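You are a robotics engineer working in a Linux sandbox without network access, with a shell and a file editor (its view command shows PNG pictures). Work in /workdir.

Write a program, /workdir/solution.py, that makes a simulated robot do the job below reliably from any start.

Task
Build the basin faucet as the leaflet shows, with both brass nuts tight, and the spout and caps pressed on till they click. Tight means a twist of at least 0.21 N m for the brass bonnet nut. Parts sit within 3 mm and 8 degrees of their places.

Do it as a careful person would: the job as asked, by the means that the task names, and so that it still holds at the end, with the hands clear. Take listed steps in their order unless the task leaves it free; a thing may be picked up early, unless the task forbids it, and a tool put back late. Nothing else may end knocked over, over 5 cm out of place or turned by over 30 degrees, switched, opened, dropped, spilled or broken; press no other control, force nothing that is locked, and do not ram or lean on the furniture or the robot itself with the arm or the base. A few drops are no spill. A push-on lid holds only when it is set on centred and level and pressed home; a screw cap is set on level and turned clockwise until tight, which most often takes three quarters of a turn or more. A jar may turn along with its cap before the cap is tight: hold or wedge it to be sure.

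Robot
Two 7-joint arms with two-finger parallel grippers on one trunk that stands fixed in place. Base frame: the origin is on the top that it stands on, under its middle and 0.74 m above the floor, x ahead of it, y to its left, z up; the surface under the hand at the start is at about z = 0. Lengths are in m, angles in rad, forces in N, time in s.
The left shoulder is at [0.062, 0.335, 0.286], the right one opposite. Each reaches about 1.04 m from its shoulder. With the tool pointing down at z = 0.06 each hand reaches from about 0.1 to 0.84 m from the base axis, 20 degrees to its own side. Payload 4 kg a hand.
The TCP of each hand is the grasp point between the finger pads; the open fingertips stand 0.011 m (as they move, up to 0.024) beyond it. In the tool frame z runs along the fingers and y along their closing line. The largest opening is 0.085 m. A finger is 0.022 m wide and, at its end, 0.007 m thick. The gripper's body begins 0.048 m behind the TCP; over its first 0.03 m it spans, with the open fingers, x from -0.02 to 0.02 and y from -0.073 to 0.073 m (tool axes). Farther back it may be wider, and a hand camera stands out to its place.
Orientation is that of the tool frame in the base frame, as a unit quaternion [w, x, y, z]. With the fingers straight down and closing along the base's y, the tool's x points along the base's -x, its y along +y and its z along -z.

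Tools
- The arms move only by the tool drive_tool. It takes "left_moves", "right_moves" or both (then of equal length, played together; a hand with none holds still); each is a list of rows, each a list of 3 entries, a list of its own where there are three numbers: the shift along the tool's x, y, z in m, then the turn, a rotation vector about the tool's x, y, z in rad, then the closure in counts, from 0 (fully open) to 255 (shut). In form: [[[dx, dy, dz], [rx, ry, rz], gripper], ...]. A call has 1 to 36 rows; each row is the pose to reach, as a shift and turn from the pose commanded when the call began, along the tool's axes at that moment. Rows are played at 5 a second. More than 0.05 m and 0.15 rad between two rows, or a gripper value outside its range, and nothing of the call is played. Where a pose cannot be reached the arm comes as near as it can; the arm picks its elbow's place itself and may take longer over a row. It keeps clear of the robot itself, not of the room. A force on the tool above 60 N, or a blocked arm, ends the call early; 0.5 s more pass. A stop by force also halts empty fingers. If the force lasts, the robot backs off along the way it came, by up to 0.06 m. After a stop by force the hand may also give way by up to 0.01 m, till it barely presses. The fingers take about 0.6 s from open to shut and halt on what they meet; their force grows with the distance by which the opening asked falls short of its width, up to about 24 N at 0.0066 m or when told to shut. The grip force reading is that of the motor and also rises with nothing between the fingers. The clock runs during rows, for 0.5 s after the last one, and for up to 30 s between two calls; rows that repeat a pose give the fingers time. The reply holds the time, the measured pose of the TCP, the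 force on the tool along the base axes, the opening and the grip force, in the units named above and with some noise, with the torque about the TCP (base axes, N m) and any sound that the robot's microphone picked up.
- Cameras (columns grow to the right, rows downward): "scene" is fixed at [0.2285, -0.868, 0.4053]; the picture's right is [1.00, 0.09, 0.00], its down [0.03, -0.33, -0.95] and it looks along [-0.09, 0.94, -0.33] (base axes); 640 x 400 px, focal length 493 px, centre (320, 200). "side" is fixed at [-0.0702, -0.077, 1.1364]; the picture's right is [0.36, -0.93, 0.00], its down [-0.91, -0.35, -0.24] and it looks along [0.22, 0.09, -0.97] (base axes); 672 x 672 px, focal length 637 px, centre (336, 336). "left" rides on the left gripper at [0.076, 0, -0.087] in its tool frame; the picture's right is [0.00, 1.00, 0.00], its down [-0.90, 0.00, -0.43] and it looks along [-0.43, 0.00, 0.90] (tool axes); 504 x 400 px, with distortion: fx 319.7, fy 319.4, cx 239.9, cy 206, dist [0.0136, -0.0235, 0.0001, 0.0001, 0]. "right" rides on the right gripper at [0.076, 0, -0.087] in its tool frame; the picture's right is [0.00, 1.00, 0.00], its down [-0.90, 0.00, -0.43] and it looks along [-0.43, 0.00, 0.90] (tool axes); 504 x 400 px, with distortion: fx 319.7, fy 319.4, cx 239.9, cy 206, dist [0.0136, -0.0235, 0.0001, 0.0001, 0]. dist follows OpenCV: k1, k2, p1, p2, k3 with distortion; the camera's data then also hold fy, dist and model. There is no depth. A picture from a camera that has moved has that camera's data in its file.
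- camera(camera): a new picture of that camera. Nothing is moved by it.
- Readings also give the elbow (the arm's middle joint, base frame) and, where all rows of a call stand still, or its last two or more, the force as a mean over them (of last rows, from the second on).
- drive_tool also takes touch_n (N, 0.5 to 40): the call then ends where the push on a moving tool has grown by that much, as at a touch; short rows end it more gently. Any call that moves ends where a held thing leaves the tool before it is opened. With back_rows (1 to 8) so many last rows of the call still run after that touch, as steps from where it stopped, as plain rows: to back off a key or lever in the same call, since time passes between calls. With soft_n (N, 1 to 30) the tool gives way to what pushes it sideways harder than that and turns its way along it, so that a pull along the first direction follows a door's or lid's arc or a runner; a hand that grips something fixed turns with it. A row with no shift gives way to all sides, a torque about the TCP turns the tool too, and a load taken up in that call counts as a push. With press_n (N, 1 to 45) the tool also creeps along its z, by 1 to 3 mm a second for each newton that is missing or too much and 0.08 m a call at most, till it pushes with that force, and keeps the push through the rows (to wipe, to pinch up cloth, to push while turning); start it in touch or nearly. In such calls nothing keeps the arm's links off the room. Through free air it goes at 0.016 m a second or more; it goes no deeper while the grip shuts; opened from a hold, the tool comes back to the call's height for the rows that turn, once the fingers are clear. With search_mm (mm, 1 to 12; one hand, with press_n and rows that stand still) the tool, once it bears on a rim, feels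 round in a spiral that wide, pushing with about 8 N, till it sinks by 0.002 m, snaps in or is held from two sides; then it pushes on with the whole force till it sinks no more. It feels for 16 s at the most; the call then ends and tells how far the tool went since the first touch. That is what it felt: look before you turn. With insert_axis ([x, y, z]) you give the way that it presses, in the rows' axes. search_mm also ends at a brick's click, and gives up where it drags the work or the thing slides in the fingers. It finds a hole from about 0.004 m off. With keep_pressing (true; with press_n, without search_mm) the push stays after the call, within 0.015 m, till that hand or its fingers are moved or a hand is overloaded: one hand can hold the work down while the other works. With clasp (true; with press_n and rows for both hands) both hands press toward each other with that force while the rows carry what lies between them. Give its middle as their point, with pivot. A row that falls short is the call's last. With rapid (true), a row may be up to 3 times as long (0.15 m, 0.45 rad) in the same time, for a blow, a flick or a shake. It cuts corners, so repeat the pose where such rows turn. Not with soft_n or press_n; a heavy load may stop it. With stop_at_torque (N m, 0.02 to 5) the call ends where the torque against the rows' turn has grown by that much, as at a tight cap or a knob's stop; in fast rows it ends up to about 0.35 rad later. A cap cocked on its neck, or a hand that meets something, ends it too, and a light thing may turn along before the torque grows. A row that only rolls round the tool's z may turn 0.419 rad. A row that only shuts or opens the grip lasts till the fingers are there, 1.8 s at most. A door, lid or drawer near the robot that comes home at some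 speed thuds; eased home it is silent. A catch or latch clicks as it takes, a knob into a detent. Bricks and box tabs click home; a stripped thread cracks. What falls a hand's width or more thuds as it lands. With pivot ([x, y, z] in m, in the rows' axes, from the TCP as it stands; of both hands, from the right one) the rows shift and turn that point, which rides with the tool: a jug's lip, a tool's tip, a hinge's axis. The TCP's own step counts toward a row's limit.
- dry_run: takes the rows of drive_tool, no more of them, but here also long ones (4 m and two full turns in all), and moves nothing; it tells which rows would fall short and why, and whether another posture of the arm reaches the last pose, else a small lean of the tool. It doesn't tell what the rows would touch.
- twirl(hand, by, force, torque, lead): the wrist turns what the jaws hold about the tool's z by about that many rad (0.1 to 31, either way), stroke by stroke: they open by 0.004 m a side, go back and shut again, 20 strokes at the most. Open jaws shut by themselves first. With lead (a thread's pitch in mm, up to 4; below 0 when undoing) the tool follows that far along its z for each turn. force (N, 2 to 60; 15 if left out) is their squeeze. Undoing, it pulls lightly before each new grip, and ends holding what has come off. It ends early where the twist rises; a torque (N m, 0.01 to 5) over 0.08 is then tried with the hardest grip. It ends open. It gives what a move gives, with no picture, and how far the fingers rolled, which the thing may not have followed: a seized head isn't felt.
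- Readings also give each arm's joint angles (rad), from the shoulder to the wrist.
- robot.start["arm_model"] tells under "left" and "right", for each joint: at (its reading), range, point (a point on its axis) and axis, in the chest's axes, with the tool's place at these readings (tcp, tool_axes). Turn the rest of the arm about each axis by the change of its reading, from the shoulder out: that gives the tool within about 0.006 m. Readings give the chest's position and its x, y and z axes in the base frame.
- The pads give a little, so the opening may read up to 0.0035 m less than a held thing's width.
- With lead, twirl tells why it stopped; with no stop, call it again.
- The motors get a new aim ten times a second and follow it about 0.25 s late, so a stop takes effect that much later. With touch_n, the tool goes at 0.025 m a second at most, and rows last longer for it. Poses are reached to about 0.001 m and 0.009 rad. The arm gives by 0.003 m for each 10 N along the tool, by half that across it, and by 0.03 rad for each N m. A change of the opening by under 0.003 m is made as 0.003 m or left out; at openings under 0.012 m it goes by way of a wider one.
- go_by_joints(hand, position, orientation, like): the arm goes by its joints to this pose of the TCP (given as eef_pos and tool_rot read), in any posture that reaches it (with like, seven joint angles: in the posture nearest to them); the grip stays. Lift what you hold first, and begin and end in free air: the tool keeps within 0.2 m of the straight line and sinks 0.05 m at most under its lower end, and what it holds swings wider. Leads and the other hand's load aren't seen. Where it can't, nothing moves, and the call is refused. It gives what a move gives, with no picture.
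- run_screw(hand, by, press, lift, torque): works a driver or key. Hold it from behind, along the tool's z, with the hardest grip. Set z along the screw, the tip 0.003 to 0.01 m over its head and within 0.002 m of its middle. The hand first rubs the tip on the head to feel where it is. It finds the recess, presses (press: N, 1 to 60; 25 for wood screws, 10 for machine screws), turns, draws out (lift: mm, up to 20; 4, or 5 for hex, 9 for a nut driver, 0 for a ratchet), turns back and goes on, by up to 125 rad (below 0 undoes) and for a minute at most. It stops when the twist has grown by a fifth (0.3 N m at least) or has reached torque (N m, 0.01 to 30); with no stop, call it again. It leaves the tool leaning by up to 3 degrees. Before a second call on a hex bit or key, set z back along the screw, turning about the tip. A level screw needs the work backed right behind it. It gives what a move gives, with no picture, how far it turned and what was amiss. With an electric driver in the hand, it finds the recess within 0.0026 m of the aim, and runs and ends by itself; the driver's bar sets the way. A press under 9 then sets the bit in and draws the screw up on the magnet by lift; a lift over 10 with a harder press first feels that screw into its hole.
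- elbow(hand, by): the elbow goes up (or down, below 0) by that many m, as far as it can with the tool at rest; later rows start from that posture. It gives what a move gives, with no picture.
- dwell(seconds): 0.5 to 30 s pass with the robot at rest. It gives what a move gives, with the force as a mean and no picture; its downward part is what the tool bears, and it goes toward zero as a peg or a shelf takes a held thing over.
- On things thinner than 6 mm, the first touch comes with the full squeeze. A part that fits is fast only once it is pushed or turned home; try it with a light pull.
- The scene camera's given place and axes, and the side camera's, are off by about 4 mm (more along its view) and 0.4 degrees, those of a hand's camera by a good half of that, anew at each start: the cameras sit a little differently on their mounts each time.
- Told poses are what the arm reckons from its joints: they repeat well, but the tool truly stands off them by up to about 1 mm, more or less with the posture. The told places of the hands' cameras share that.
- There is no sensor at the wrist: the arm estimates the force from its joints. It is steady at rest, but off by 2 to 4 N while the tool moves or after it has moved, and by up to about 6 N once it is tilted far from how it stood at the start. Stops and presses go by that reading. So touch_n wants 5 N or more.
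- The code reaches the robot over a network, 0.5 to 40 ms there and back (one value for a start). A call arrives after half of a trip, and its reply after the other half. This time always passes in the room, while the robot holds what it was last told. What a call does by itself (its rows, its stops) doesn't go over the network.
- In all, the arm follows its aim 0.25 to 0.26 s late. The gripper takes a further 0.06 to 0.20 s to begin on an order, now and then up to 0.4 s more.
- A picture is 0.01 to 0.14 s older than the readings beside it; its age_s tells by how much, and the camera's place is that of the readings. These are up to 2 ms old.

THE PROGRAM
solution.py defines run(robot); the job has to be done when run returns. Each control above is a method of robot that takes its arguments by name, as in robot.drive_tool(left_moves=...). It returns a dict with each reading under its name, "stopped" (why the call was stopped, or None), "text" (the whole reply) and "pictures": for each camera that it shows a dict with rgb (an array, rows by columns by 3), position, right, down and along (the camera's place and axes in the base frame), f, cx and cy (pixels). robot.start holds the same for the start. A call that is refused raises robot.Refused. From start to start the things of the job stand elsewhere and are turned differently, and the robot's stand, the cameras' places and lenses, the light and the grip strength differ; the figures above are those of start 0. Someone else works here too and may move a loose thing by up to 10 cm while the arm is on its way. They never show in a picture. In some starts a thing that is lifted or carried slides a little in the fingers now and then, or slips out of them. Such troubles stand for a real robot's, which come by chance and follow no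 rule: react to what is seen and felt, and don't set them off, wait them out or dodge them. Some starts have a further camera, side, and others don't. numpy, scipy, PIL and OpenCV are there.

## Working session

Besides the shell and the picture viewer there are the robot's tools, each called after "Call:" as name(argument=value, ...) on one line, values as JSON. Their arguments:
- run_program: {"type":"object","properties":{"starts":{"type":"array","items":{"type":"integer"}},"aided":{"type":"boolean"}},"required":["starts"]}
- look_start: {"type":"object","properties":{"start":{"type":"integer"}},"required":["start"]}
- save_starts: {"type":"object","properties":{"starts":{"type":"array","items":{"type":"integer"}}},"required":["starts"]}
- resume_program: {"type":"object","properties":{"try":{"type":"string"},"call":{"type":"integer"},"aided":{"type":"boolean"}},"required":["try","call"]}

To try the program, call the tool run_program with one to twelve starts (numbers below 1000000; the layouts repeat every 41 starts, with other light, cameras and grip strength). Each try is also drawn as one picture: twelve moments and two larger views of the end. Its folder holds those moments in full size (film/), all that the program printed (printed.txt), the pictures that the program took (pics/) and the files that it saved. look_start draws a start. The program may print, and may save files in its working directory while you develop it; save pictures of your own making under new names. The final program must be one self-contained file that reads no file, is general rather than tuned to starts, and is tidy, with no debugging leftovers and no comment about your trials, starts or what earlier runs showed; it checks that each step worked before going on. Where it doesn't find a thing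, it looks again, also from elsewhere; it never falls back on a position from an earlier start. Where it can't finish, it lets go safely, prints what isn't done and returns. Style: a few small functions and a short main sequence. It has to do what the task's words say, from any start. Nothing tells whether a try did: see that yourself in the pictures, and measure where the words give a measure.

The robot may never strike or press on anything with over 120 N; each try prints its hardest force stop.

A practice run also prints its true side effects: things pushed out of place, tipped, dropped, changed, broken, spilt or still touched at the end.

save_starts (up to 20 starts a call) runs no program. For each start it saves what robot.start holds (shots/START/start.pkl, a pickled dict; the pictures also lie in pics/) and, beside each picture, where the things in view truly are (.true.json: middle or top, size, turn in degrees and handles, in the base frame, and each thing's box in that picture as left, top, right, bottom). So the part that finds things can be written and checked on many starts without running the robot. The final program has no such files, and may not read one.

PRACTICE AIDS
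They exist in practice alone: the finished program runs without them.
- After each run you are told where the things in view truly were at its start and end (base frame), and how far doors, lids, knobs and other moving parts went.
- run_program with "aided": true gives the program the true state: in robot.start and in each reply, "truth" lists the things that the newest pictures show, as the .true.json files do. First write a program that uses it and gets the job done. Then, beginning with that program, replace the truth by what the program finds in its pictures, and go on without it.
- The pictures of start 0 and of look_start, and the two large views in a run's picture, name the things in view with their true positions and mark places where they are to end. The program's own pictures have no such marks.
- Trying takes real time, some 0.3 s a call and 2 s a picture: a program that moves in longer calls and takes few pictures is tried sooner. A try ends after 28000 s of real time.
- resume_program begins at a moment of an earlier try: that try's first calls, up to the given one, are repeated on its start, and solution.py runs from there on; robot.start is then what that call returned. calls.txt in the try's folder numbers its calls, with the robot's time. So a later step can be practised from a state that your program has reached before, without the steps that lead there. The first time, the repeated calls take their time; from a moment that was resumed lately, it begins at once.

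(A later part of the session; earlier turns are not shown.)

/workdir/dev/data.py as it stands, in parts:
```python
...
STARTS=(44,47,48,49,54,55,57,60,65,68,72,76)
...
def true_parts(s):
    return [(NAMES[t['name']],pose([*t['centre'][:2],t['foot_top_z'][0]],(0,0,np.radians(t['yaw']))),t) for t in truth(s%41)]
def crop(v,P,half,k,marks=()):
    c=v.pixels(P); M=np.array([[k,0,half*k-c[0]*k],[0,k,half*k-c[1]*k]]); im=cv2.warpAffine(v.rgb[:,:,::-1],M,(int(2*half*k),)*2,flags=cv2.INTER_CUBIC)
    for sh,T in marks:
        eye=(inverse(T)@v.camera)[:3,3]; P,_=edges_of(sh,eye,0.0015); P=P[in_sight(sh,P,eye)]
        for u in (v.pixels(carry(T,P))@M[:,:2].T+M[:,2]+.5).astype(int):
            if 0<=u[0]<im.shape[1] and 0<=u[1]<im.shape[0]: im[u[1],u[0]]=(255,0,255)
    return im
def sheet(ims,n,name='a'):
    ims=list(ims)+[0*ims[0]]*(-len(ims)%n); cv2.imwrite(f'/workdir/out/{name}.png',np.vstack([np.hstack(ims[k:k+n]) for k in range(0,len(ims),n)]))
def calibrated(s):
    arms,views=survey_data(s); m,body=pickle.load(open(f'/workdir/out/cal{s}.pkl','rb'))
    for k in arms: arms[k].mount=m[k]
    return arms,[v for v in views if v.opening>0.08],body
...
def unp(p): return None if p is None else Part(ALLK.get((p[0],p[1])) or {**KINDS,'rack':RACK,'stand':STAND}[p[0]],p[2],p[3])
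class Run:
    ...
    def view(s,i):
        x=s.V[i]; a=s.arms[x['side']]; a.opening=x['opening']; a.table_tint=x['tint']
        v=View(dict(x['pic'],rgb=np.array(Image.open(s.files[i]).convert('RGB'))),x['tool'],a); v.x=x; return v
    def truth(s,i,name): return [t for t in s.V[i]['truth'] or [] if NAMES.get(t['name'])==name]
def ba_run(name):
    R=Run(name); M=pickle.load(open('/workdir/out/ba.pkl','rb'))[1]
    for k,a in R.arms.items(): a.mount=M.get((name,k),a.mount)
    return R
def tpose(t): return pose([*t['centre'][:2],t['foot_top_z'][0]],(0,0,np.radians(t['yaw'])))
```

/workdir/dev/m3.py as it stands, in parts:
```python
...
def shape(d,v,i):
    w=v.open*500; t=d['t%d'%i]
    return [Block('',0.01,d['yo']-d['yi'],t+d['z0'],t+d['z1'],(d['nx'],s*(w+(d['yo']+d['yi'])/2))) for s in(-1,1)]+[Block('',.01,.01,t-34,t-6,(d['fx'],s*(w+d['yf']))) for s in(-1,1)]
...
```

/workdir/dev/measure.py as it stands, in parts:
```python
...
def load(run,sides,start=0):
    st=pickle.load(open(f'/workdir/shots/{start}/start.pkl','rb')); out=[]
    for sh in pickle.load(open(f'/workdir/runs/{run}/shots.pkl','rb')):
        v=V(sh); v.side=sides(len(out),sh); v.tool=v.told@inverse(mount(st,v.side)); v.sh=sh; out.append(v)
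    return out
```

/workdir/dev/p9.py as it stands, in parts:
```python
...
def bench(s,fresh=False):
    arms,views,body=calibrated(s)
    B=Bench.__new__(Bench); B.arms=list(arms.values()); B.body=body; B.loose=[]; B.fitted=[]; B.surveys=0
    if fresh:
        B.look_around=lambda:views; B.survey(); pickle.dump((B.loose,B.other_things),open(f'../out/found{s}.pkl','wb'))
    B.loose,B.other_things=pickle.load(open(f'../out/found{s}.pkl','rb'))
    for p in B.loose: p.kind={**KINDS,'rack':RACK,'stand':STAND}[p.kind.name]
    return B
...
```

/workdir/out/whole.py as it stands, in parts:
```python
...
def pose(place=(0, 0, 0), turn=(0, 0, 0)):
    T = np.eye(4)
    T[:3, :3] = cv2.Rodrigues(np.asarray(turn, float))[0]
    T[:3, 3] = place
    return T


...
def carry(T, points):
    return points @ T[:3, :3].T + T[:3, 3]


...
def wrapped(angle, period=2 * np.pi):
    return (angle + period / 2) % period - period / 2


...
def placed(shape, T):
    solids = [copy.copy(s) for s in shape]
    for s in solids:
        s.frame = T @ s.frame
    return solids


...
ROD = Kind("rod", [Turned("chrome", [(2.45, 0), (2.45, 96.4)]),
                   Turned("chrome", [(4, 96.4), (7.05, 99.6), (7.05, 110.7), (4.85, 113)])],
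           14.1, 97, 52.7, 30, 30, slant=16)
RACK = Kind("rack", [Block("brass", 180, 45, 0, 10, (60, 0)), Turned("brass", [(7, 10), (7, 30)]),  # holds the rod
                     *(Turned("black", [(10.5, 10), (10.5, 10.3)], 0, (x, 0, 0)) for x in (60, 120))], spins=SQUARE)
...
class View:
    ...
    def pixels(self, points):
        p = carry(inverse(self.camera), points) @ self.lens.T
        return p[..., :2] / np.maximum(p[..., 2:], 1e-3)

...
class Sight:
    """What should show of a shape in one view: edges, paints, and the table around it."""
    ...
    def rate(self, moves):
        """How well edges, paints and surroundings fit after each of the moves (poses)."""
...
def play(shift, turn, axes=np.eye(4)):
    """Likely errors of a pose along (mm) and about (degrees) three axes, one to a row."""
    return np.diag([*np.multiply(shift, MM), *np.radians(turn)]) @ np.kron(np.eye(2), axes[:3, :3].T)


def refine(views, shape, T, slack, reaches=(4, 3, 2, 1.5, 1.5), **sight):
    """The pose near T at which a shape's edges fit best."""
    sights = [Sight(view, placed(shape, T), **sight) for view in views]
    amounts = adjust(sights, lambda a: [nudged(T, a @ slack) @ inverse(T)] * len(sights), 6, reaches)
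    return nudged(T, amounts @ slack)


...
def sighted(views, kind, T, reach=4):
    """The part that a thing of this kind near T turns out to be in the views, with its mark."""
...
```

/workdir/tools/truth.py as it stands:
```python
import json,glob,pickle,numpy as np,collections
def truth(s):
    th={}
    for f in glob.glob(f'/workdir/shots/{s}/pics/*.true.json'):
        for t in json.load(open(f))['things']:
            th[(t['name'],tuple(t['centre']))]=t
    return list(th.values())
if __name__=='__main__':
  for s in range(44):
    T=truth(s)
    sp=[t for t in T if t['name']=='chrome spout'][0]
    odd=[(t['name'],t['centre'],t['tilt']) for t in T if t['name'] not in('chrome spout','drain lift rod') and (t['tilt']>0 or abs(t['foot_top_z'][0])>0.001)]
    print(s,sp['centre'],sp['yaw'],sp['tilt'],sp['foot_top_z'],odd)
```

```bash
cd /workdir && ls runs/017_start72 | head; sed -n 1,140p runs/017_start72/log.txt | cut -c1-200
```

```text
calls.txt
film
film.png
log.txt
pics
printed.txt
solution.py
views.pkl
   0    0.0 survey 
   1    0.8  . drive l 1 [0. 0. 0.]  -> [410.9 205.5 367.9] F [-0.1  0.   0. ] o 85.3 
   2    1.7  . drive l 2 [0. 0. 0.]  -> [410.9 205.5 368. ] F [0.1 0.1 0. ] o 85.3 
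   3    9.6  . go_by r    -> [ 496.9 -263.   923.5] F [ 3.   0.  -1.7] o 85.3 miss 0.5 dq 0.08
   4   10.3  . drive r 1 [ 0.4 -0.3  0.1]  -> [ 496.9 -263.3  924.3] F [ 3.   0.4 -2.2] o 85.3 
   5   18.9  . go_by l    -> [311.9 307.9 434.5] F [-1.  -0.7 -1. ] o 85.3 miss 0.5 dq 0.03
   6   19.7  . drive l 1 [-0.  -0.4  0.2]  -> [311.8 309.  434.5] F [-0.9 -0.9 -1. ] o 85.3 
   9   22.8  . go_by l    -> [421.3 317.9 418.7] F [-1.2  0.2  0.9] o 85.3 miss 0.6 dq 0.10
  10   23.5  . drive l 1 [-0.6  0.  -0.3]  -> [419.9 317.6 418.5] F [-1.1  0.6  1. ] o 85.3 
  13   26.8  . go_by l    -> [568.7 231.2 404.9] F [-0.7  1.1  1.1] o 85.3 miss 0.5 dq 0.03
  14   27.5  . drive l 1 [-0.2 -0.5  0. ]  -> [568.4 232.3 405. ] F [-0.6  0.8  1.3] o 85.3 
  17   31.0  . go_by l    -> [584.6  45.2 405.2] F [-0.1  2.   1.1] o 85.3 miss 0.1 dq 0.02
  18   31.7  . drive l 1 [ 0.1 -0.1  0.1]  -> [584.8  45.3 405.2] F [0.3 1.  1.3] o 85.3 
  21   34.0  . drive l 1 [0. 0. 0.]  -> [584.6  45.2 405.1] F [0.4 1.1 1.2] o 45.2 
  22   34.9  . drive l 2 [0. 0. 0.]  -> [584.6  45.2 405.1] F [0.4 1.1 1.2] o 45.2 
  23   37.7  . go_by l    -> [478.  175.3 416.8] F [-0.5 -0.2 -1.2] o 45.2 miss 0.4 dq 0.05
  24   38.4  . drive l 1 [ 0.1 -0.3  0.2]  -> [478.3 175.3 416.6] F [-0.7 -0.2 -1.2] o 45.2 
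  27   40.7  . drive l 1 [0. 0. 0.]  -> [478.3 175.4 416.6] F [-0.7 -0.3 -0.9] o 85.3 
  28   41.6  . drive l 2 [0. 0. 0.]  -> [478.3 175.3 416.6] F [-0.6 -0.3 -0.9] o 85.3 
  29   43.4  . go_by l    -> [318.2  99.2 422.2] F [ 0.7  0.3 -1.8] o 85.3 miss 1.0 dq 0.09
  30   44.1  . drive l 1 [ 0.7 -0.   0.8]  -> [319.7  99.4 420.8] F [-0.5  0.5 -1.4] o 85.3 
  33   46.8  . drive l 1 [0. 0. 0.]  -> [319.8  99.5 420.6] F [-0.4  0.7 -1.4] o 19.7 
  34   47.7  . drive l 2 [0. 0. 0.]  -> [319.8  99.5 420.6] F [-0.5  0.6 -1.5] o 19.7 
  35   49.0  . go_by l    -> [298.8 195.7 421.4] F [-0.8 -0.6  0.4] o 19.7 miss 0.5 dq 0.02
  36   49.7  . drive l 1 [ 0.3  0.3 -0.2]  -> [299.  195.4 422.3] F [-1.  -0.4  0.2] o 19.7 
  39   51.6  . drive r 1 [0. 0. 0.]  -> [ 496.9 -262.2  924.1] F [ 3.8  0.4 -2.6] o 85.3 
  40   52.5  . drive r 2 [0. 0. 0.]  -> [ 496.9 -262.2  924.1] F [ 3.7  0.4 -2.5] o 85.3 
  41   55.6  . go_by l    -> [496.6 262.8 924.5] F [1.2 0.5 1.9] o 19.7 miss 0.7 dq 0.01
  42   56.3  . drive l 1 [-0.4  0.2  0.5]  -> [497.3 263.  923.7] F [0.9 0.6 2.6] o 19.7 
  43   59.4  . go_by r    -> [ 311.4 -309.1  436.4] F [0.2 0.4 0.7] o 85.3 miss 0.5 dq 0.07
  44   60.1  . drive r 1 [ 0.1 -0.4  0.3]  -> [ 311.1 -308.2  435.1] F [ 0.4 -1.5  0.6] o 85.3 
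  47   63.2  . go_by r    -> [ 419.4 -318.2  419.9] F [-0.2  0.2 -0.9] o 85.3 miss 0.2 dq 0.06
  48   63.9  . drive r 1 [ 0.2 -0.   0. ]  -> [ 419.5 -317.8  419.9] F [ 2.3 -0.9 -0.8] o 85.3 
  51   67.2  . go_by r    -> [ 567.5 -232.9  405.4] F [-0.2 -1.1 -0.9] o 85.3 miss 0.6 dq 0.02
  52   68.0  . drive r 1 [-0.  -0.5 -0.3]  -> [ 567.3 -232.4  405.5] F [ 0.4 -0.1 -1.2] o 85.3 
  55   71.4  . go_by r    -> [583.3 -45.6 405.5] F [ 2.2 -1.  -1.6] o 85.3 miss 0.5 dq 0.00
  56   72.1  . drive r 1 [ 0.2  0.5 -0.1]  -> [583.5 -47.1 405.7] F [ 1.2 -1.1 -1.2] o 85.3 
  59   74.4  . drive r 1 [0. 0. 0.]  -> [583.5 -47.  405.7] F [ 1.1 -1.  -1.3] o 45.2 
  60   75.3  . drive r 2 [0. 0. 0.]  -> [583.5 -47.  405.7] F [ 1.2 -1.  -1.1] o 45.2 
  61   78.1  . go_by r    -> [ 477.1 -176.6  417.9] F [0.4 0.7 0.2] o 45.2 miss 0.4 dq 0.02
  62   78.8  . drive r 1 [ 0.2 -0.3  0.1]  -> [ 477.1 -176.2  417.9] F [ 1.3  0.7 -1.7] o 45.2 
  65   81.1  . drive r 1 [0. 0. 0.]  -> [ 477.1 -176.4  417.9] F [ 1.5  0.4 -1.6] o 85.3 
  66   82.1  . drive r 2 [0. 0. 0.]  -> [ 477.1 -176.4  417.9] F [ 1.3  0.6 -1.5] o 85.3 
  67   83.9  . go_by r    -> [317.7 -99.7 422.8] F [ 0.3 -0.7 -0.9] o 85.3 miss 0.7 dq 0.19
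  68   84.6  . drive r 1 [0.6 0.4 0.1]  -> [ 318.6 -100.9  422.8] F [ 0.1 -0.1 -0.7] o 85.3 
  71   87.1  . drive r 1 [0. 0. 0.]  -> [ 318.7 -100.9  422.8] F [ 0.4 -0.2 -0.9] o 20.0 
  72   88.0  . drive r 2 [0. 0. 0.]  -> [ 318.7 -100.9  422.8] F [ 0.2 -0.3 -0.9] o 20.0 
  73   89.3  . go_by r    -> [ 298.1 -196.4  422.9] F [-0.7 -0.4  0. ] o 20.0 miss 0.4 dq 0.01
  74   90.0  . drive r 1 [ 0.3 -0.2 -0. ]  -> [ 298.1 -196.4  422.8] F [-0.7 -0.4 -0.3] o 20.0 
  76   91.0 survey= body [307.4  59.    0.1] yaw -180.0 
      rack [418.3 284.3   0. ] 0.63 notruth
      stand [ 440.8 -246.2    0. ] 0.34 notruth
      seat [406.  178.9   0. ] 0.84 true-est [-2.   1.1  0. ] yaw 1.0/0 tilt 0/0
      seat [176.7 341.6   0. ] 0.79 true-est [-2.7  1.4  0. ] yaw -95.0/0 tilt 0/0
      red cartridge [516.9 385.3   0. ] 0.43 true-est [-1.9  1.7  0. ] yaw 52.0/-2 tilt 0/0
      blue cartridge [324.2 369.7   0. ] 0.37 true-est [-2.2  0.3  0. ] yaw 28.0/6 tilt 0/0
      nut [224.4 155.1   0. ] 0.56 true-est [-2.4  0.9 -0. ] yaw -179.0/0 tilt 0/0
      nut [ 70.7 201.8   0. ] 0.82 true-est [-1.7  1.2 -0. ] yaw 133.0/0 tilt 0/0
      cover [174.5  32.6   0. ] 0.68 true-est [-2.5  1.4  0. ] yaw 20.0/0 tilt 0/0
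      cover [295.8 278.3   0. ] 0.66 true-est [-1.8  0.7  0. ] yaw 71.0/0 tilt 0/0
      bushing [ 369.6 -424.4    0. ] 0.69 true-est [-1.6  0.4  0. ] yaw -121.0/0 tilt 0/0
      collar [436.4  51.9   0. ] 0.81 true-est [-2.4  1.1  0. ] yaw -151.0/0 tilt 0/0
      spout [ 440.5 -323.    21.7] 0.34 true-est [ 0.1  2.7 -0.3] yaw -1.0/107 tilt 98/98
      handle [ 292.7 -247.9    0. ] 0.54 true-est [-1.7  0.9  0. ] yaw 129.0/39 tilt 0/0
      handle [ 197.3 -125.7    0. ] 0.47 true-est [-1.3  0.7  0. ] yaw -8.0/82 tilt 0/0
      red cap [ 344.7 -123.1    0. ] 0.75 true-est [-2.7  1.1  0.5] yaw 44.0/0 tilt 0/0
      blue cap [410.  -33.8   0. ] 0.72 true-est [-1.   0.8  0.5] yaw -129.0/0 tilt 0/0
      rod [418.3 284.3   5. ] 0.00 true-est [-4.3 -0.3  0.5] yaw -91.0/89 tilt 2/0 cpu 32.9
  76   91.0 fit =========== 0 seat (0, -80)
  76   91.0  take 
  76   91.0   choose_way= right slant 0 goal [307.4 139.   53.1] cpu 0.2
  77  124.4   . go_by r    -> [405.6 179.  118.5] F [-0.3 -0.5 -1. ] o 20.0 miss 0.5 dq 0.02
  78  125.2   . drive r 1 [ 0.3  0.2 -0.2]  -> [405.9 178.8 119. ] F [-0.3 -0.5 -0.8] o 20.0 
  79  126.1   . drive r 1 [0. 0. 0.]  -> [406.2 178.7 118.9] F [-0.1 -0.9 -0.1] o 33.1 
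  80  127.0   . drive r 2 [0. 0. 0.]  -> [406.2 178.7 118.9] F [-0.2 -0.8  0.2] o 33.1 
  82  128.0    sighted seat [405.2 179.7   0. ] 0.83
  82  128.0   review= v14 [405.2 179.7   0. ] true-est [-1.2  0.3  0. ] yaw 1.0/0 tilt 0/0 cpu 0.0
  82  128.0   grasp 
  83  129.3    . drive r 2 [-0.5 -1.2 55.2]  -> [405.4 179.2  63.7] F [ 0.2  0.2 -0.5] o 33.1 
  84  131.2    . drive r 7 [ 0.  -0.6 35. ] {'touch_n': 8} -> [405.3 180.1  28.1] F [-0.3  0.   0.1] o 32.8 
  85  132.1    . drive r 1 [0. 0. 0.]  -> [405.3 180.2  28.3] F [-0.5 -0.2  0.2] o 17.7 
  86  133.1    . drive r 2 [0. 0. 0.]  -> [405.3 180.2  28.3] F [-0.3 -0.3 -0.1] o 18.0  STOP: stopped in row 2 (right hand): the held thing left the tool; the commanded pose is now the measured one
  88  134.2    feel_load= v15 [-1.4 -0.  28.3] [0.4 0. ] true-est [-1.   0.2  0. ] yaw 1.0/-0 tilt 1/0 cpu 0.0
  89  135.8   . drive r 5 [  0.2   0.  -40. ]  -> [405.6 180.5  68.8] F [-0.1  0.1 -2.2] o 18.0 
  89  135.8  set_on 
  90  137.4   . go_by r    -> [307.9 139.5 120.4] F [ 1.4  0.9 -1.4] o 18.0 miss 0.6 dq 0.03
  91  138.4   . drive r 2 [ 0.2  0.  30.1]  -> [308.9 139.9  90. ] F [-1.3  0.1  0.7] o 18.0 
  91  138.4   line_up 
  93  139.4    feel_load= v16 [-1.4 -0.  28.2] [0.5 0. ] true-est [-0.6 -0.4 -0.1] yaw 16.0/15 tilt 1/0 cpu 0.0
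  93  139.4    body_in= v16 [-0.  -0.2 -0.3] 0.09 cpu 0.1
  94  140.3    . drive r 1 [-0.6 -0.   0.5]  -> [308.8 140.   89.6] F [-0.1 -0.3  0.4] o 18.0 
  96  141.3    feel_load= v17 [-1.4 -0.  28.3] [0.6 0. ] true-est [-0.6 -0.5 -0.3] yaw 16.0/15 tilt 1/0 cpu 0.0
  96  141.3    body_in= v17 [-0.1 -0.3 -0.6] 0.14 cpu 0.1
  97  142.3    . drive r 1 [-0.5 -0.1 -0.4]  -> [307.6 139.4  90.4] F [-0.1  0.1 -0.9] o 18.0 
  99  143.3    feel_load= v18 [-1.5 -0.  28.2] [0.7 0. ] true-est [-0.7 -0.  -0.2] yaw 16.0/15 tilt 0/0 cpu 0.0
  99  143.3    body_in= v18 [-0.3 -0.1 -0.6] 0.02 cpu 0.0
 100  144.2    . drive r 1 [0.3 0.3 0.5]  -> [307.7 139.2  89.2] F [ 0.  -0.2  0.2] o 18.0 
 102  145.2    feel_load= v19 [-1.5 -0.  28.3] [0.8 0. ] true-est [-0.8 -0.1 -0. ] yaw 16.0/15 tilt 0/0 cpu 0.0
 102  145.2    body_in= v19 [-0.2 -0.2 -0.8] 0.04 cpu 0.1
 103  146.2    . drive r 1 [ 0.5  0.2 -0.3]  -> [308.8 139.6  89.4] F [-0.7 -0.3 -0.2] o 18.0 
 104  147.3   . drive r 3 [-0.1  0.   8.8] {'touch_n': 6} -> [308.3 139.8  82.6] F [-1.9  0.2  2.6] o 18.0 
 104  147.3  let_go 
 105  148.2   . drive r 1 [0. 0. 0.]  -> [308.5 139.   81.3] F [-0.6  0.7  0.3] o 30.7 
 106  149.1   . drive r 2 [0. 0. 0.]  -> [308.5 139.2  81.6] F [-0.5  0.7  0.2] o 30.7 
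 107  150.2   . drive r 3 [  0.   0. -30.]  -> [308.4 139.2 111.5] F [-0.2  0.  -1.1] o 30.7 
 108  151.4   . drive r 3 [ -0.  -0. -60.]  -> [307.9 137.8 171.4] F [ 0.3  1.4 -1.4] o 30.7 
 110  152.4  check= v20 true-est [-2.4  1.   1.9] yaw -15.0/15 tilt 19/0 cpu 0.1
 110  152.4 fit =========== 1 seat (0, 80)
 110  152.4  take 
 110  152.4   choose_way= right slant 0 goal [307.5 -21.   53.1] cpu 0.1
 111  155.4   . go_by r    -> [176.3 342.  118.8] F [ 0.1 -0.7 -1.6] o 30.7 miss 0.6 dq 0.02
 112  156.1   . drive r 1 [-0.1  0.6  0.1]  -> [176.5 341.8 119. ] F [ 0.2  0.1 -1.4] o 30.7 
 113  156.9   . drive r 1 [0. 0. 0.]  -> [176.5 341.8 118.9] F [ 0.2  0.  -1.3] o 30.7 
 114  157.8   . drive r 2 [0. 0. 0.]  -> [176.5 341.8 118.8] F [ 0.1  0.2 -1.4] o 30.7 
 116  158.8    sighted seat [175.6 343.3   0. ] 0.66
 116  158.8   review= v21 [175.6 343.3   0. ] true-est [-1.6 -0.3  0. ] yaw -95.0/0 tilt 0/0 cpu 0.1
 116  158.8   grasp 
 117  159.9    . drive r 2 [ 0.7 -1.3 55.2]  -> [176.4 343.3  63.8] F [-0.7 -0.5 -0.5] o 30.7 
 118  162.1    . drive r 8 [-0.4 -0.6 35.1] {'touch_n': 8} -> [175.9 342.6  27.9] F [ 0.5 -0.1  0.2] o 30.7 
 119  163.0    . drive r 1 [0. 0. 0.]  -> [175.9 342.6  27.9] F [ 0.5 -0.1  0.1] o 16.8 
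 120  163.9    . drive r 2 [0. 0. 0.]  -> [175.9 342.6  27.9] F [ 0.5 -0.3  0.1] o 16.8 
 122  165.0    feel_load= v22 [ 0.8 -0.  27.9] [-0.1 -0.2] true-est [ 56.2 -31.8   0.1] yaw -96.0/0 tilt 0/0 cpu 0.0
 123  166.6   . drive r 5 [ -0.   -0.1 -40. ]  -> [175.3 343.   68.4] F [-0.5  0.3 -1. ] o 16.8 
 123  166.6  set_on 
 124  170.5   . go_by r    -> [307.3 -21.6 120.1] F [ 0.   1.2 -0.1] o 16.8 miss 0.7 dq 0.01
 125  171.5   . drive r 2 [-0.5 -0.3 30.1]  -> [306.2 -20.4  89.8] F [0.5 1.  0.9] o 16.8 
 125  171.5   line_up 
 127  172.5    feel_load= v23 [ 0.8 -0.1 28. ] [-0.1 -0.1] true-est [ -3.1 160.3 -29.9] yaw -15.0/-45 tilt 19/0 cpu 0.0
 127  172.5    body_in= v23 [-0.2  0.4 -0.6] -0.19 cpu 0.1
 128  173.4    . drive r 1 [0.1 0.4 0.7]  -> [306.4 -21.8  89. ] F [-0.7  0.3 -0.4] o 16.8 
 130  174.4    feel_load= v24 [ 0.9 -0.1 28.5] [-0.1 -0.1] true-est [ -3.3 161.2 -28.8] yaw -15.0/-45 tilt 19/0 cpu 0.0
 130  174.4    body_in= v24 [-0.5  0.5 -0.8] -0.16 cpu 0.1
 131  175.4    . drive r 1 [-0.1 -0.8 -0.6]  -> [306.  -20.8  90. ] F [-0.6 -0.2 -0.9] o 16.8 
 133  176.4    feel_load= v25 [ 0.9 -0.1 28.6] [-0.1 -0.1] true-est [ -3.1 160.  -29.4] yaw -15.0/-45 tilt 19/0 cpu 0.0
 133  176.4    body_in= v25 [-0.3  0.3 -0.3] -0.17 cpu 0.1
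 134  177.3    . drive r 1 [ 0.2  0.5 -0.3]  -> [306.1 -20.6  90.1] F [-0.3 -0.2 -1.4] o 16.8 
 136  178.3    feel_load= v26 [ 0.9 -0.1 29. ] [-0.2 -0.1] true-est [ -2.9 160.1 -29. ] yaw -15.0/-45 tilt 19/0 cpu 0.0
 136  178.3    body_in= v26 [-0.3  0.3 -0.4] -0.08 cpu 0.1
 137  179.3    . drive r 1 [ 0.3  0.5 -0.7]  -> [306.3 -20.7  90.9] F [-0.4 -0.4 -0.9] o 16.8 
 138  180.6   . drive r 4 [0.1 0.  9.2] {'touch_n': 6} -> [306.7 -21.7  81.4] F [-0.7  0.5  0.4] o 16.8 
```

View /workdir/start0/pics/000_side.png

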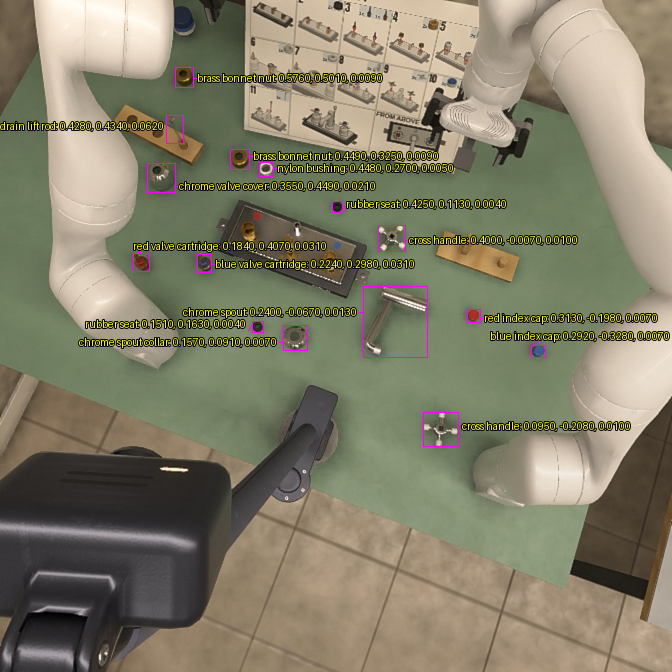

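```bash
cd /workdir && cat dev/q4.py; grep -h "STOP" runs/017_*/log.txt | sed 's/.*STOP://' | sed 's/[0-9.]\+/N/g' | cut -c1-150 | sort | uniq -c; grep -n "left the tool" runs/017_*/log.txt | cut -c1-150; grep -A28 "=== 15 rod" runs/017_start72/log.txt | cut -c1-160 | head -40
```

```text
from data import *
ims=[]
for name in ('017_start0','017_start72','017_start44','017_start57'):
    R=ba_run(name)
    for i,x in enumerate(R.V):
        if 'part' in x and x['stack'][-1]=='take' and 'cartridge' in x['part'][0]:
            p=unp(x['part']); v=R.view(i); t=min(R.truth(i,p.kind.name),key=lambda t:np.linalg.norm(t['centre']-p.pose[:3,3])); T=tpose(t)
            if len(ims)<24: ims+=[crop(v,carry(T,.035*Z),40,4),crop(v,carry(T,.035*Z),40,4,[(p.kind.shape,T)])]
sheet(ims,6)
      1  stopped (left hand): the held thing left the tool; the commanded pose is now the measured one
      1  stopped (left hand): the held thing left the tool; the commanded pose is now the measured one heard: thud
     11  stopped in row N (left hand): it sank and bears again, or is held from two sides; the commanded pose is now the measured one
      2  stopped in row N (left hand): it sank and bears again, or is held from two sides; the commanded pose is now the measured one heard: snap
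     25  stopped in row N (left hand): the force on the tool changed by as much as was asked; the commanded pose now lies on the row's line, as far along as t
      2  stopped in row N (left hand): the held thing left the tool; the commanded pose is now the measured one
      1  stopped in row N (left hand): the torque grew by the amount asked; the commanded pose is now the measured one None None [ -N -N   N]
      1  stopped in row N (left hand): the torque grew by the amount asked; the commanded pose is now the measured one None None [ -N -N -N]
      1  stopped in row N (left hand): the torque grew by the amount asked; the commanded pose is now the measured one None None [ N -N -N]
      1  stopped in row N (left hand): the torque grew by the amount asked; the commanded pose is now the measured one None None [-N  N   N]
      1  stopped in row N (left hand): the torque grew by the amount asked; the commanded pose is now the measured one None None [-N  N -N]
     26  stopped in row N (right hand): it sank and bears again, or is held from two sides; the commanded pose is now the measured one
     53  stopped in row N (right hand): the force on the tool changed by as much as was asked; the commanded pose now lies on the row's line, as far along as 
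      2  stopped in row N (right hand): the held thing left the tool; the commanded pose is now the measured one
      2  stopped in row N (right hand): the torque grew by the amount asked; the commanded pose is now the measured one None None [ N -N  -N]
      2  stopped in row N (right hand): the torque grew by the amount asked; the commanded pose is now the measured one None None [ N -N  N]
      1  stopped in row N (right hand): the torque grew by the amount asked; the commanded pose is now the measured one None None [N  N  N]
      1  stopped in row N (right hand): the torque grew by the amount asked; the commanded pose is now the measured one None None [N -N N]
      1  the twist at the wrist rose to the torque asked for N N [  N -N  -N]
      1  the twist at the wrist rose to the torque asked for N N [ -N   N -N]
      1  the twist at the wrist rose to the torque asked for N N [ -N  -N -N]
      1  the twist at the wrist rose to the torque asked for N N [-N   N -N]
      2  the twist at the wrist rose to the torque asked for N N [-N  N   N]
      1  the twist at the wrist rose to the torque asked for N N [-N  N -N]
runs/017_start44/log.txt:541: 492  835.1   . go_by l    -> [779.8  32.1  70.9] F [ 1.3 -0.7  0.4] o 0.0 miss 373.2 dq 1.55 STOP: stopped (left hand): 
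runs/017_start44/log.txt:673: 627 1005.5   . drive l 2 [ 24.5  -0.4 -54.8]  -> [807.9  39.6 138.4] F [ 1.1 -0.8  0.1] o 9.1  STOP: stopped in row 2 (l
runs/017_start44/log.txt:763: 724 1137.0   . drive l 5 [ 21.2   0.  -33.9]  -> [875.9 135.7  79.7] F [ 1.1 -0.7  0.7] o 0.0  STOP: stopped in row 5 (l
runs/017_start44/log.txt:855: 823 1271.1   . go_by l    -> [497.8  57.8 187.7] F [0.1 0.2 1.8] o 0.0 miss 66.8 dq 0.20 STOP: stopped (left hand): the 
runs/017_start57/log.txt:81:  85  133.1    . drive r 1 [0. 0. 0.]  -> [ 403.  -130.2   28.9] F [-0.3  0.5  1.6] o 18.0  STOP: stopped in row 1 (right 
runs/017_start72/log.txt:82:  86  133.1    . drive r 2 [0. 0. 0.]  -> [405.3 180.2  28.3] F [-0.3 -0.3 -0.1] o 18.0  STOP: stopped in row 2 (right han
 775 1162.1 fit =========== 15 rod (-38.5, 0)
 775 1162.1  take 
 775 1162.1   choose_way= left slant 0 goal [345.9  59.   30.1] cpu 0.1
 776 1165.2   . go_by l    -> [418.4 284.9 216.1] F [-0.4 -1.2  0.2] o 32.8 miss 0.7 dq 0.03
 777 1165.9   . drive l 1 [-0.6 -0.1 -0.3]  -> [418.5 283.5 216.4] F [-0.1 -0.3 -0.1] o 32.8 
 778 1166.8   . drive l 1 [0. 0. 0.]  -> [418.5 283.5 216.3] F [-0.1 -0.2 -0.2] o 27.5 
 779 1167.8   . drive l 2 [0. 0. 0.]  -> [418.5 283.5 216.3] F [-0.1 -0.1 -0.1] o 27.5 
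 781 1168.8    sighted rod [414.8 282.5   5. ] 0.14
 781 1168.8    sighted rod [300.2 327.4   0. ] 0.45
 781 1168.8    sighted rod [352.7 257.4   0. ] 0.36
 781 1168.8    sighted rod [319.7 239.8   0. ] 0.25
 781 1168.8    sighted rod [482.9 303.3   0. ] 0.25
 781 1168.8    sighted rod [306.3 314.6  12.8] 0.15
 781 1168.8    sighted rod [260.6 230.4  14.4] 0.15
 781 1168.8    sighted rod [507.5 317.5  13.9] 0.12
 781 1168.8    sighted rod [358.2 222.5  10.9] 0.10
 781 1168.8   review= v147 [300.2 327.4   0. ] true-est [113.8 -43.4   5.5] yaw -91.0/0 tilt 2/0 cpu 1.0
 781 1168.8   choose_way= left slant 0 goal [345.9  59.   30.1] cpu 0.3
 782 1171.8   . go_by l    -> [300.1 327.9 212. ] F [ 0.5 -0.6 -0.3] o 27.5 miss 0.8 dq 0.07
 783 1172.5   . drive l 1 [-0.5  0.1  0.6]  -> [300.2 326.7 210.3] F [0.2 0.3 0.1] o 27.5 
 785 1173.5    sighted rod [293.5 333.5   0. ] 0.08
 785 1173.5    sighted rod [258.5 344.2   0. ] 0.44
 785 1173.5    sighted rod [417.5 281.6   0. ] 0.30
 785 1173.5    sighted rod [447.  320.1   0. ] 0.19
 785 1173.5    sighted rod [310.  274.2   0. ] 0.39
 785 1173.5    sighted rod [412.6 215.6  11.3] 0.07
 785 1173.5    sighted rod [ 95.3 255.2   1.6] 0.07
 785 1173.5    sighted rod [307.2 280.8   7. ] 0.09
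 785 1173.5    sighted rod [159.6 240.2  11.6] 0.10
--
 807 1203.2 fit =========== 15 rod (-38.5, 0)
 807 1203.2  take 
 807 1203.2   choose_way= right slant 8 goal [345.9  59.   30.1] cpu 0.8
 808 1204.7   . go_by r    -> [240.8 322.  211.5] F [-1.  -0.1 -0.3] o 11.9 miss 0.7 dq 0.05
 809 1205.6   . drive r 1 [ 0.  -0.6 -0.3]  -> [239.1 322.6 212. ] F [-0.8 -0.5 -2.2] o 11.9 
 810 1206.7   . drive r 1 [0. 0. 0.]  -> [239.1 322.6 211.9] F [-0.4 -0.3 -1.3] o 28.1 
 811 1207.7   . drive r 2 [0. 0. 0.]  -> [239.1 322.6 212. ] F [-0.5 -0.3 -1.4] o 28.1 
 813 1208.7    sighted rod [242.3 336.4   0. ] 0.48
 813 1208.7   review= v152 [242.3 336.4   0. ] true-est [171.7 -52.4   5.5] yaw -91.0/0 tilt 2/0 cpu 0.0
 813 1208.7   grasp 
```

```bash
cd /workdir/dev && cat > q5.py <<'E'
from data import *
ims=[]
for name in ('017_start0','017_start44','017_start57','017_start72'):
    R=ba_run(name)
    for i,x in enumerate(R.V):
        p=x.get('part') or x.get('felt')
        if p and 'cartridge' in p[0] and x['stack'][-1] in('take','grasp') and len(ims)<12:
            v=R.view(i); t=R.truth(i,p[0])
            if not t: continue
            T=tpose(t[0]); im=crop(v,carry(T,np.array([0,0,.03])),60,3); 
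            for a,c in ((X,(0,0,255)),(Y,(0,255,0))):
                c0=v.pixels(carry(T,np.array([0,0,.03])))
                u=[tuple(((v.pixels(carry(T,.02*Z+a*k))-c0)*3+180).astype(int).tolist()) for k in(.018,.028)]
                cv2.line(im,*u,c,1)
            ims.append(im); print(name,i,x['stack'][-1],t[0]['yaw'])
sheet(ims,4)
E
python q5.py
```

```text
017_start0 28 take 60.0
017_start0 29 grasp 72.0
017_start0 47 take 1.0
017_start0 48 grasp 1.0
017_start0 64 take -1.0
017_start0 65 grasp -2.0
017_start44 31 take -169.0
017_start44 32 grasp -179.0
017_start44 34 take 89.0
017_start44 35 grasp 89.0
017_start44 49 take 44.0
017_start44 50 grasp 74.0
```

View /workdir/out/a.png

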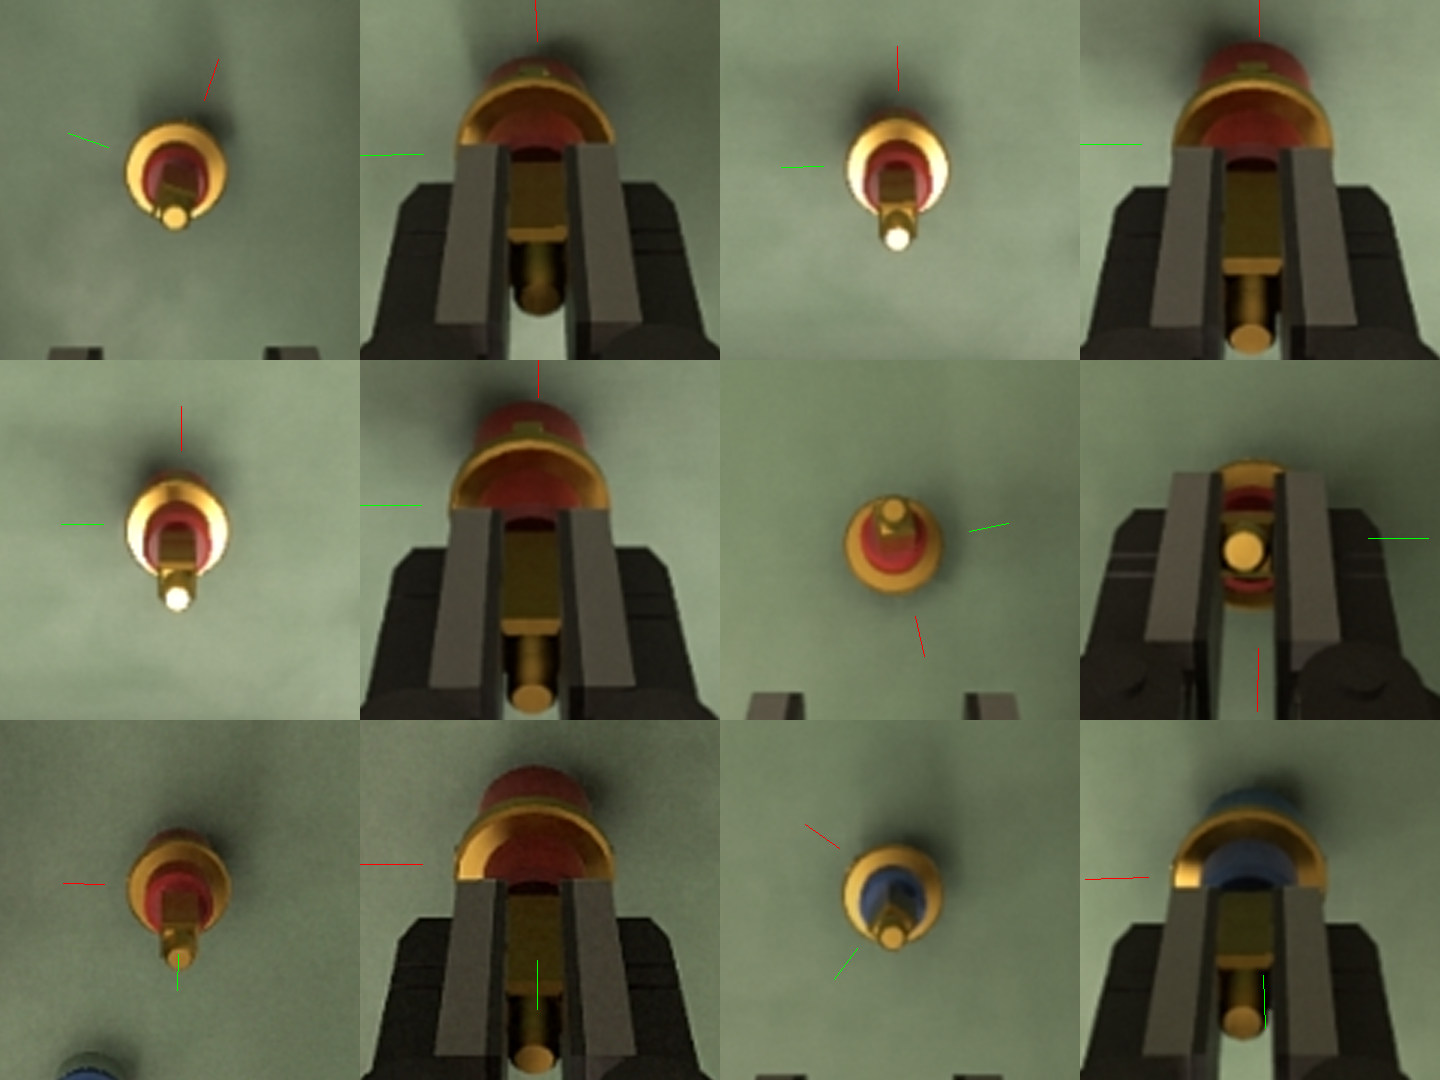

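```bash
cd /workdir/dev && cat > q6.py <<'E'
from data import *
for name in ('017_start0','017_start44','017_start57','017_start72'):
    R=ba_run(name)
    for i,x in enumerate(R.V):
        p=x.get('part')
        if p and 'cartridge' in p[0] and x['stack'][-1]=='take':
            v=R.view(i); p=unp(p); t=R.truth(i,p.kind.name)[0]; T=pose(p.pose[:3,3])
            T=refine([v],p.kind.shape[:3]+p.kind.shape[4:],T,play((1,1,0),(0,0,0)))
            A=np.arange(0,90,6.); out=[]
            for sh,sc in ((p.kind.shape,None),(p.kind.shape[3:4],p.kind.shape)):
                m=[Sight(v,placed(sh,T@pose(turn=np.radians(a)*Z)),screens=placed(sc,T@pose(turn=np.radians(a)*Z)) if sc else ()).rate(np.eye(4)[None])[0] for a in A]; m=np.array(m)
                out+=[round(wrapped(A[m[:,0].argmax()]-t['yaw'],90)),round(wrapped(A[m[:,:2].sum(1).argmax()]-t['yaw'],90)),np.ptp(m[:,0]).round(2)]
            print(name,i,p.kind.name,out)
R=ba_run('017_start72'); v=R.view(147); t=R.truth(147,'rod')[0]; print(t)
rk=unp([p for p in R.sv[0]['loose'] if p[0]=='rack'][0]); s=sighted([v],RACK,rk.pose); print(s.mark,s.pose[:3,3],rk.pose[:3,3])
ims=[crop(v,carry(s.pose,np.array([.04,0,.03])),150,2.4),crop(v,carry(s.pose,np.array([.04,0,.03])),150,2.4,[(RACK.shape,s.pose),(ROD.shape,s.pose@pose(.005*Z))])]
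sheet(ims,2)
E
python q6.py
```

```text
017_start0 28 red cartridge [0, 6, np.float64(0.11), 0, 0, np.float64(0.33)]
017_start0 47 red cartridge [-1, -7, np.float64(0.15), -1, -1, np.float64(0.55)]
017_start0 64 red cartridge [-5, -5, np.float64(0.14), 1, 1, np.float64(0.52)]
017_start44 31 red cartridge [1, 31, np.float64(0.09), 1, 19, np.float64(0.29)]
017_start44 34 red cartridge [1, 7, np.float64(0.13), 1, 1, np.float64(0.47)]
017_start44 49 blue cartridge [4, -8, np.float64(0.11), 4, -8, np.float64(0.35)]
017_start44 68 blue cartridge [0, -6, np.float64(0.15), 0, 0, np.float64(0.54)]
017_start57 28 red cartridge [5, 5, np.float64(0.12), 5, 5, np.float64(0.43)]
017_start57 47 red cartridge [-1, -1, np.float64(0.12), -1, -7, np.float64(0.43)]
017_start57 63 red cartridge [0, 0, np.float64(0.13), 0, 0, np.float64(0.46)]
017_start72 28 red cartridge [-4, -4, np.float64(0.12), -4, -4, np.float64(0.38)]
017_start72 35 blue cartridge [-4, -4, np.float64(0.09), 2, 2, np.float64(0.35)]
017_start72 54 blue cartridge [2, -4, np.float64(0.16), 2, 2, np.float64(0.61)]
{'name': 'drain lift rod', 'centre': [0.414, 0.284, 0.062], 'size': [0.014, 0.014, 0.113], 'yaw': -91.0, 'tilt': 2, 'foot_top_z': [0.005, 0.118]}
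0.3188669745314849 [0.416 0.282 0.   ] [0.418 0.284 0.   ]
```

View /workdir/out/a.png

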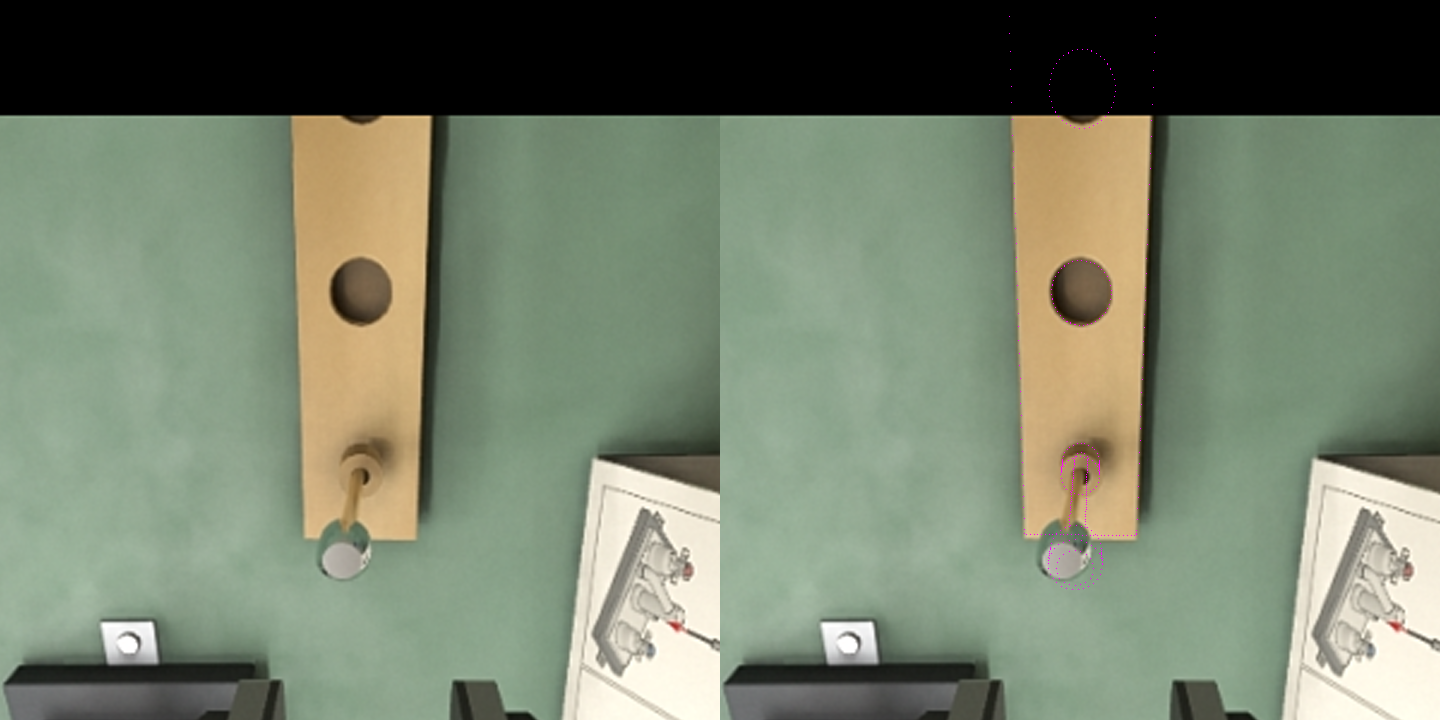

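```bash
cd /workdir/dev && cat > q7.py <<'E'
from data import *
for name in ('017_start0','017_start44','017_start57','017_start72'):
    R=ba_run(name); out=[]
    for i,x in enumerate(R.V):
        p=x.get('felt')
        if p and x['stack'][-1]=='grasp':
            v=R.view(i); p=unp(p); T=v.tool@p.pose
            m=Sight(v,placed(p.kind.shape,T),held=True).rate(np.eye(4)[None])[0]
            print(name[4:],i,p.kind.name,p.kind.width,'o %.1f'%(x['opening']*1e3),m.round(2))
print('rod')
for s in STARTS:
    arms,views,body=calibrated(s); loose=pickle.load(open(f'../out/found{s}.pkl','rb'))[0]; rk=[p for p in loose if p.kind.name=='rack'][0]
    K=replace(ROD,shape=ROD.shape[1:]); t=[t for n,T,t in true_parts(s) if n=='rod'][0]
    r=[sighted(views,K,rk.pose@pose((x,0,.005))) for x in (0,.03,.09)]
    print(s,[round(p.mark,2) for p in r],(r[0].pose-rk.pose)[:2,3]*1e3,(t['centre']-rk.pose[:3,3])[:2]*1e3)
E
python q7.py
```

```text
start0 15 seat 19 o 18.4 [0.38 1.   0.65]
start0 22 seat 19 o 18.8 [0.22 1.   0.76]
start0 29 red cartridge 7.9 o 8.0 [0.33 0.83 0.94]
start0 48 red cartridge 7.9 o 8.0 [0.34 0.85 0.98]
start0 65 red cartridge 7.9 o 8.0 [0.36 0.87 0.98]
start44 15 seat 19 o 18.5 [0.41 1.   0.44]
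start44 22 seat 19 o 17.7 [0.45 0.98 0.96]
start44 25 seat 19 o 18.7 [0.25 0.96 0.95]
start44 32 red cartridge 7.9 o 8.1 [0.31 0.68 0.92]
start44 35 red cartridge 7.9 o 8.1 [0.37 0.83 0.94]
start44 50 blue cartridge 7.9 o 8.1 [0.38 0.63 0.88]
start44 69 blue cartridge 7.9 o 8.1 [0.41 0.79 0.98]
start44 76 nut 32.9 o 32.8 [0.54 0.99 0.86]
start44 83 nut 32.9 o 32.8 [0.56 1.   0.89]
start44 90 cover 41.8 o 41.1 [0.5  0.9  0.97]
start44 93 cover 41.8 o 42.1 [0.46 0.92 0.93]
start44 114 cover 41.8 o 41.6 [0.4  0.94 0.89]
start44 131 cover 41.8 o 42.1 [0.07 0.67 0.69]
start44 148 cover 41.8 o 40.0 [0.08 0.86 0.87]
start57 15 seat 19 o 18.0 [0.2  1.   0.62]
start57 22 seat 19 o 18.0 [0.37 1.   0.95]
start57 29 red cartridge 7.9 o 8.0 [0.36 0.82 0.94]
start57 48 red cartridge 7.9 o 8.0 [0.38 0.83 0.96]
start57 64 red cartridge 7.9 o 8.0 [0.36 0.82 0.97]
start72 15 seat 19 o 18.0 [0.41 0.98 0.86]
start72 22 seat 19 o 16.8 [0.01 0.03 0.89]
start72 29 red cartridge 7.9 o 8.1 [0.15 0.46 0.88]
start72 36 blue cartridge 7.9 o 8.1 [0.25 0.72 0.9 ]
start72 55 blue cartridge 7.9 o 8.1 [0.25 0.71 0.99]
start72 66 nut 32.9 o 32.8 [0.52 0.99 0.95]
start72 72 nut 32.9 o 31.9 [0.16 0.84 0.41]
start72 75 nut 32.9 o 31.9 [0.51 0.99 0.88]
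start72 82 cover 41.8 o 42.0 [0.43 0.88 0.96]
start72 89 cover 41.8 o 42.0 [0.44 0.9  0.99]
start72 96 bushing 26 o 26.1 [0.35 0.32 0.92]
start72 101 collar 44 o 42.3 [0.45 1.   0.98]
start72 110 spout 29.2 o 29.9 [0.24 0.91 0.85]
start72 113 spout 29 o 29.9 [0.27 0.99 0.5 ]
start72 120 handle 30.5 o 29.9 [0.24 0.44 0.88]
start72 127 handle 30.5 o 29.9 [0.21 0.61 0.89]
start72 134 red cap 20.9 o 20.9 [0.31 0.76 0.96]
start72 141 blue cap 20.9 o 20.9 [0.38 0.33 0.92]
rod
44 [np.float64(0.26), np.float64(0.03), np.float64(0.06)] [-1.875  2.771] [-2.8    0.745]
47 [np.float64(0.32), np.float64(0.04), np.float64(0.04)] [-4.986 -0.449] [-7.289 -2.055]
48 [np.float64(0.29), np.float64(0.03), np.float64(0.02)] [-2.579  0.363] [-1.651  0.152]
49 [np.float64(0.32), np.float64(0.03), np.float64(0.06)] [-3.726 -0.435] [-1.176 -1.884]
54 [np.float64(0.32), np.float64(0.03), np.float64(0.05)] [-3.023  4.051] [-4.415  3.173]
55 [np.float64(0.32), np.float64(0.04), np.float64(0.04)] [-4.39  3.91] [-6.626  0.837]
57 [np.float64(0.31), np.float64(0.02), np.float64(0.05)] [-3.234 -0.304] [-3.738  0.888]
60 [np.float64(0.3), np.float64(0.01), np.float64(0.02)] [-3.794  0.541] [-4.127 -0.147]
65 [np.float64(0.18), np.float64(0.02), np.float64(0.01)] [-3.16  -0.145] [-4.513 -0.956]
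68 [np.float64(0.3), np.float64(0.03), np.float64(0.04)] [-2.958  4.   ] [-3.527  3.072]
72 [np.float64(0.22), np.float64(0.03), np.float64(0.01)] [-3.249 -0.106] [-4.397  0.62 ]
76 [np.float64(0.29), np.float64(0.03), np.float64(0.05)] [-3.284  4.465] [-4.901  1.484]
```

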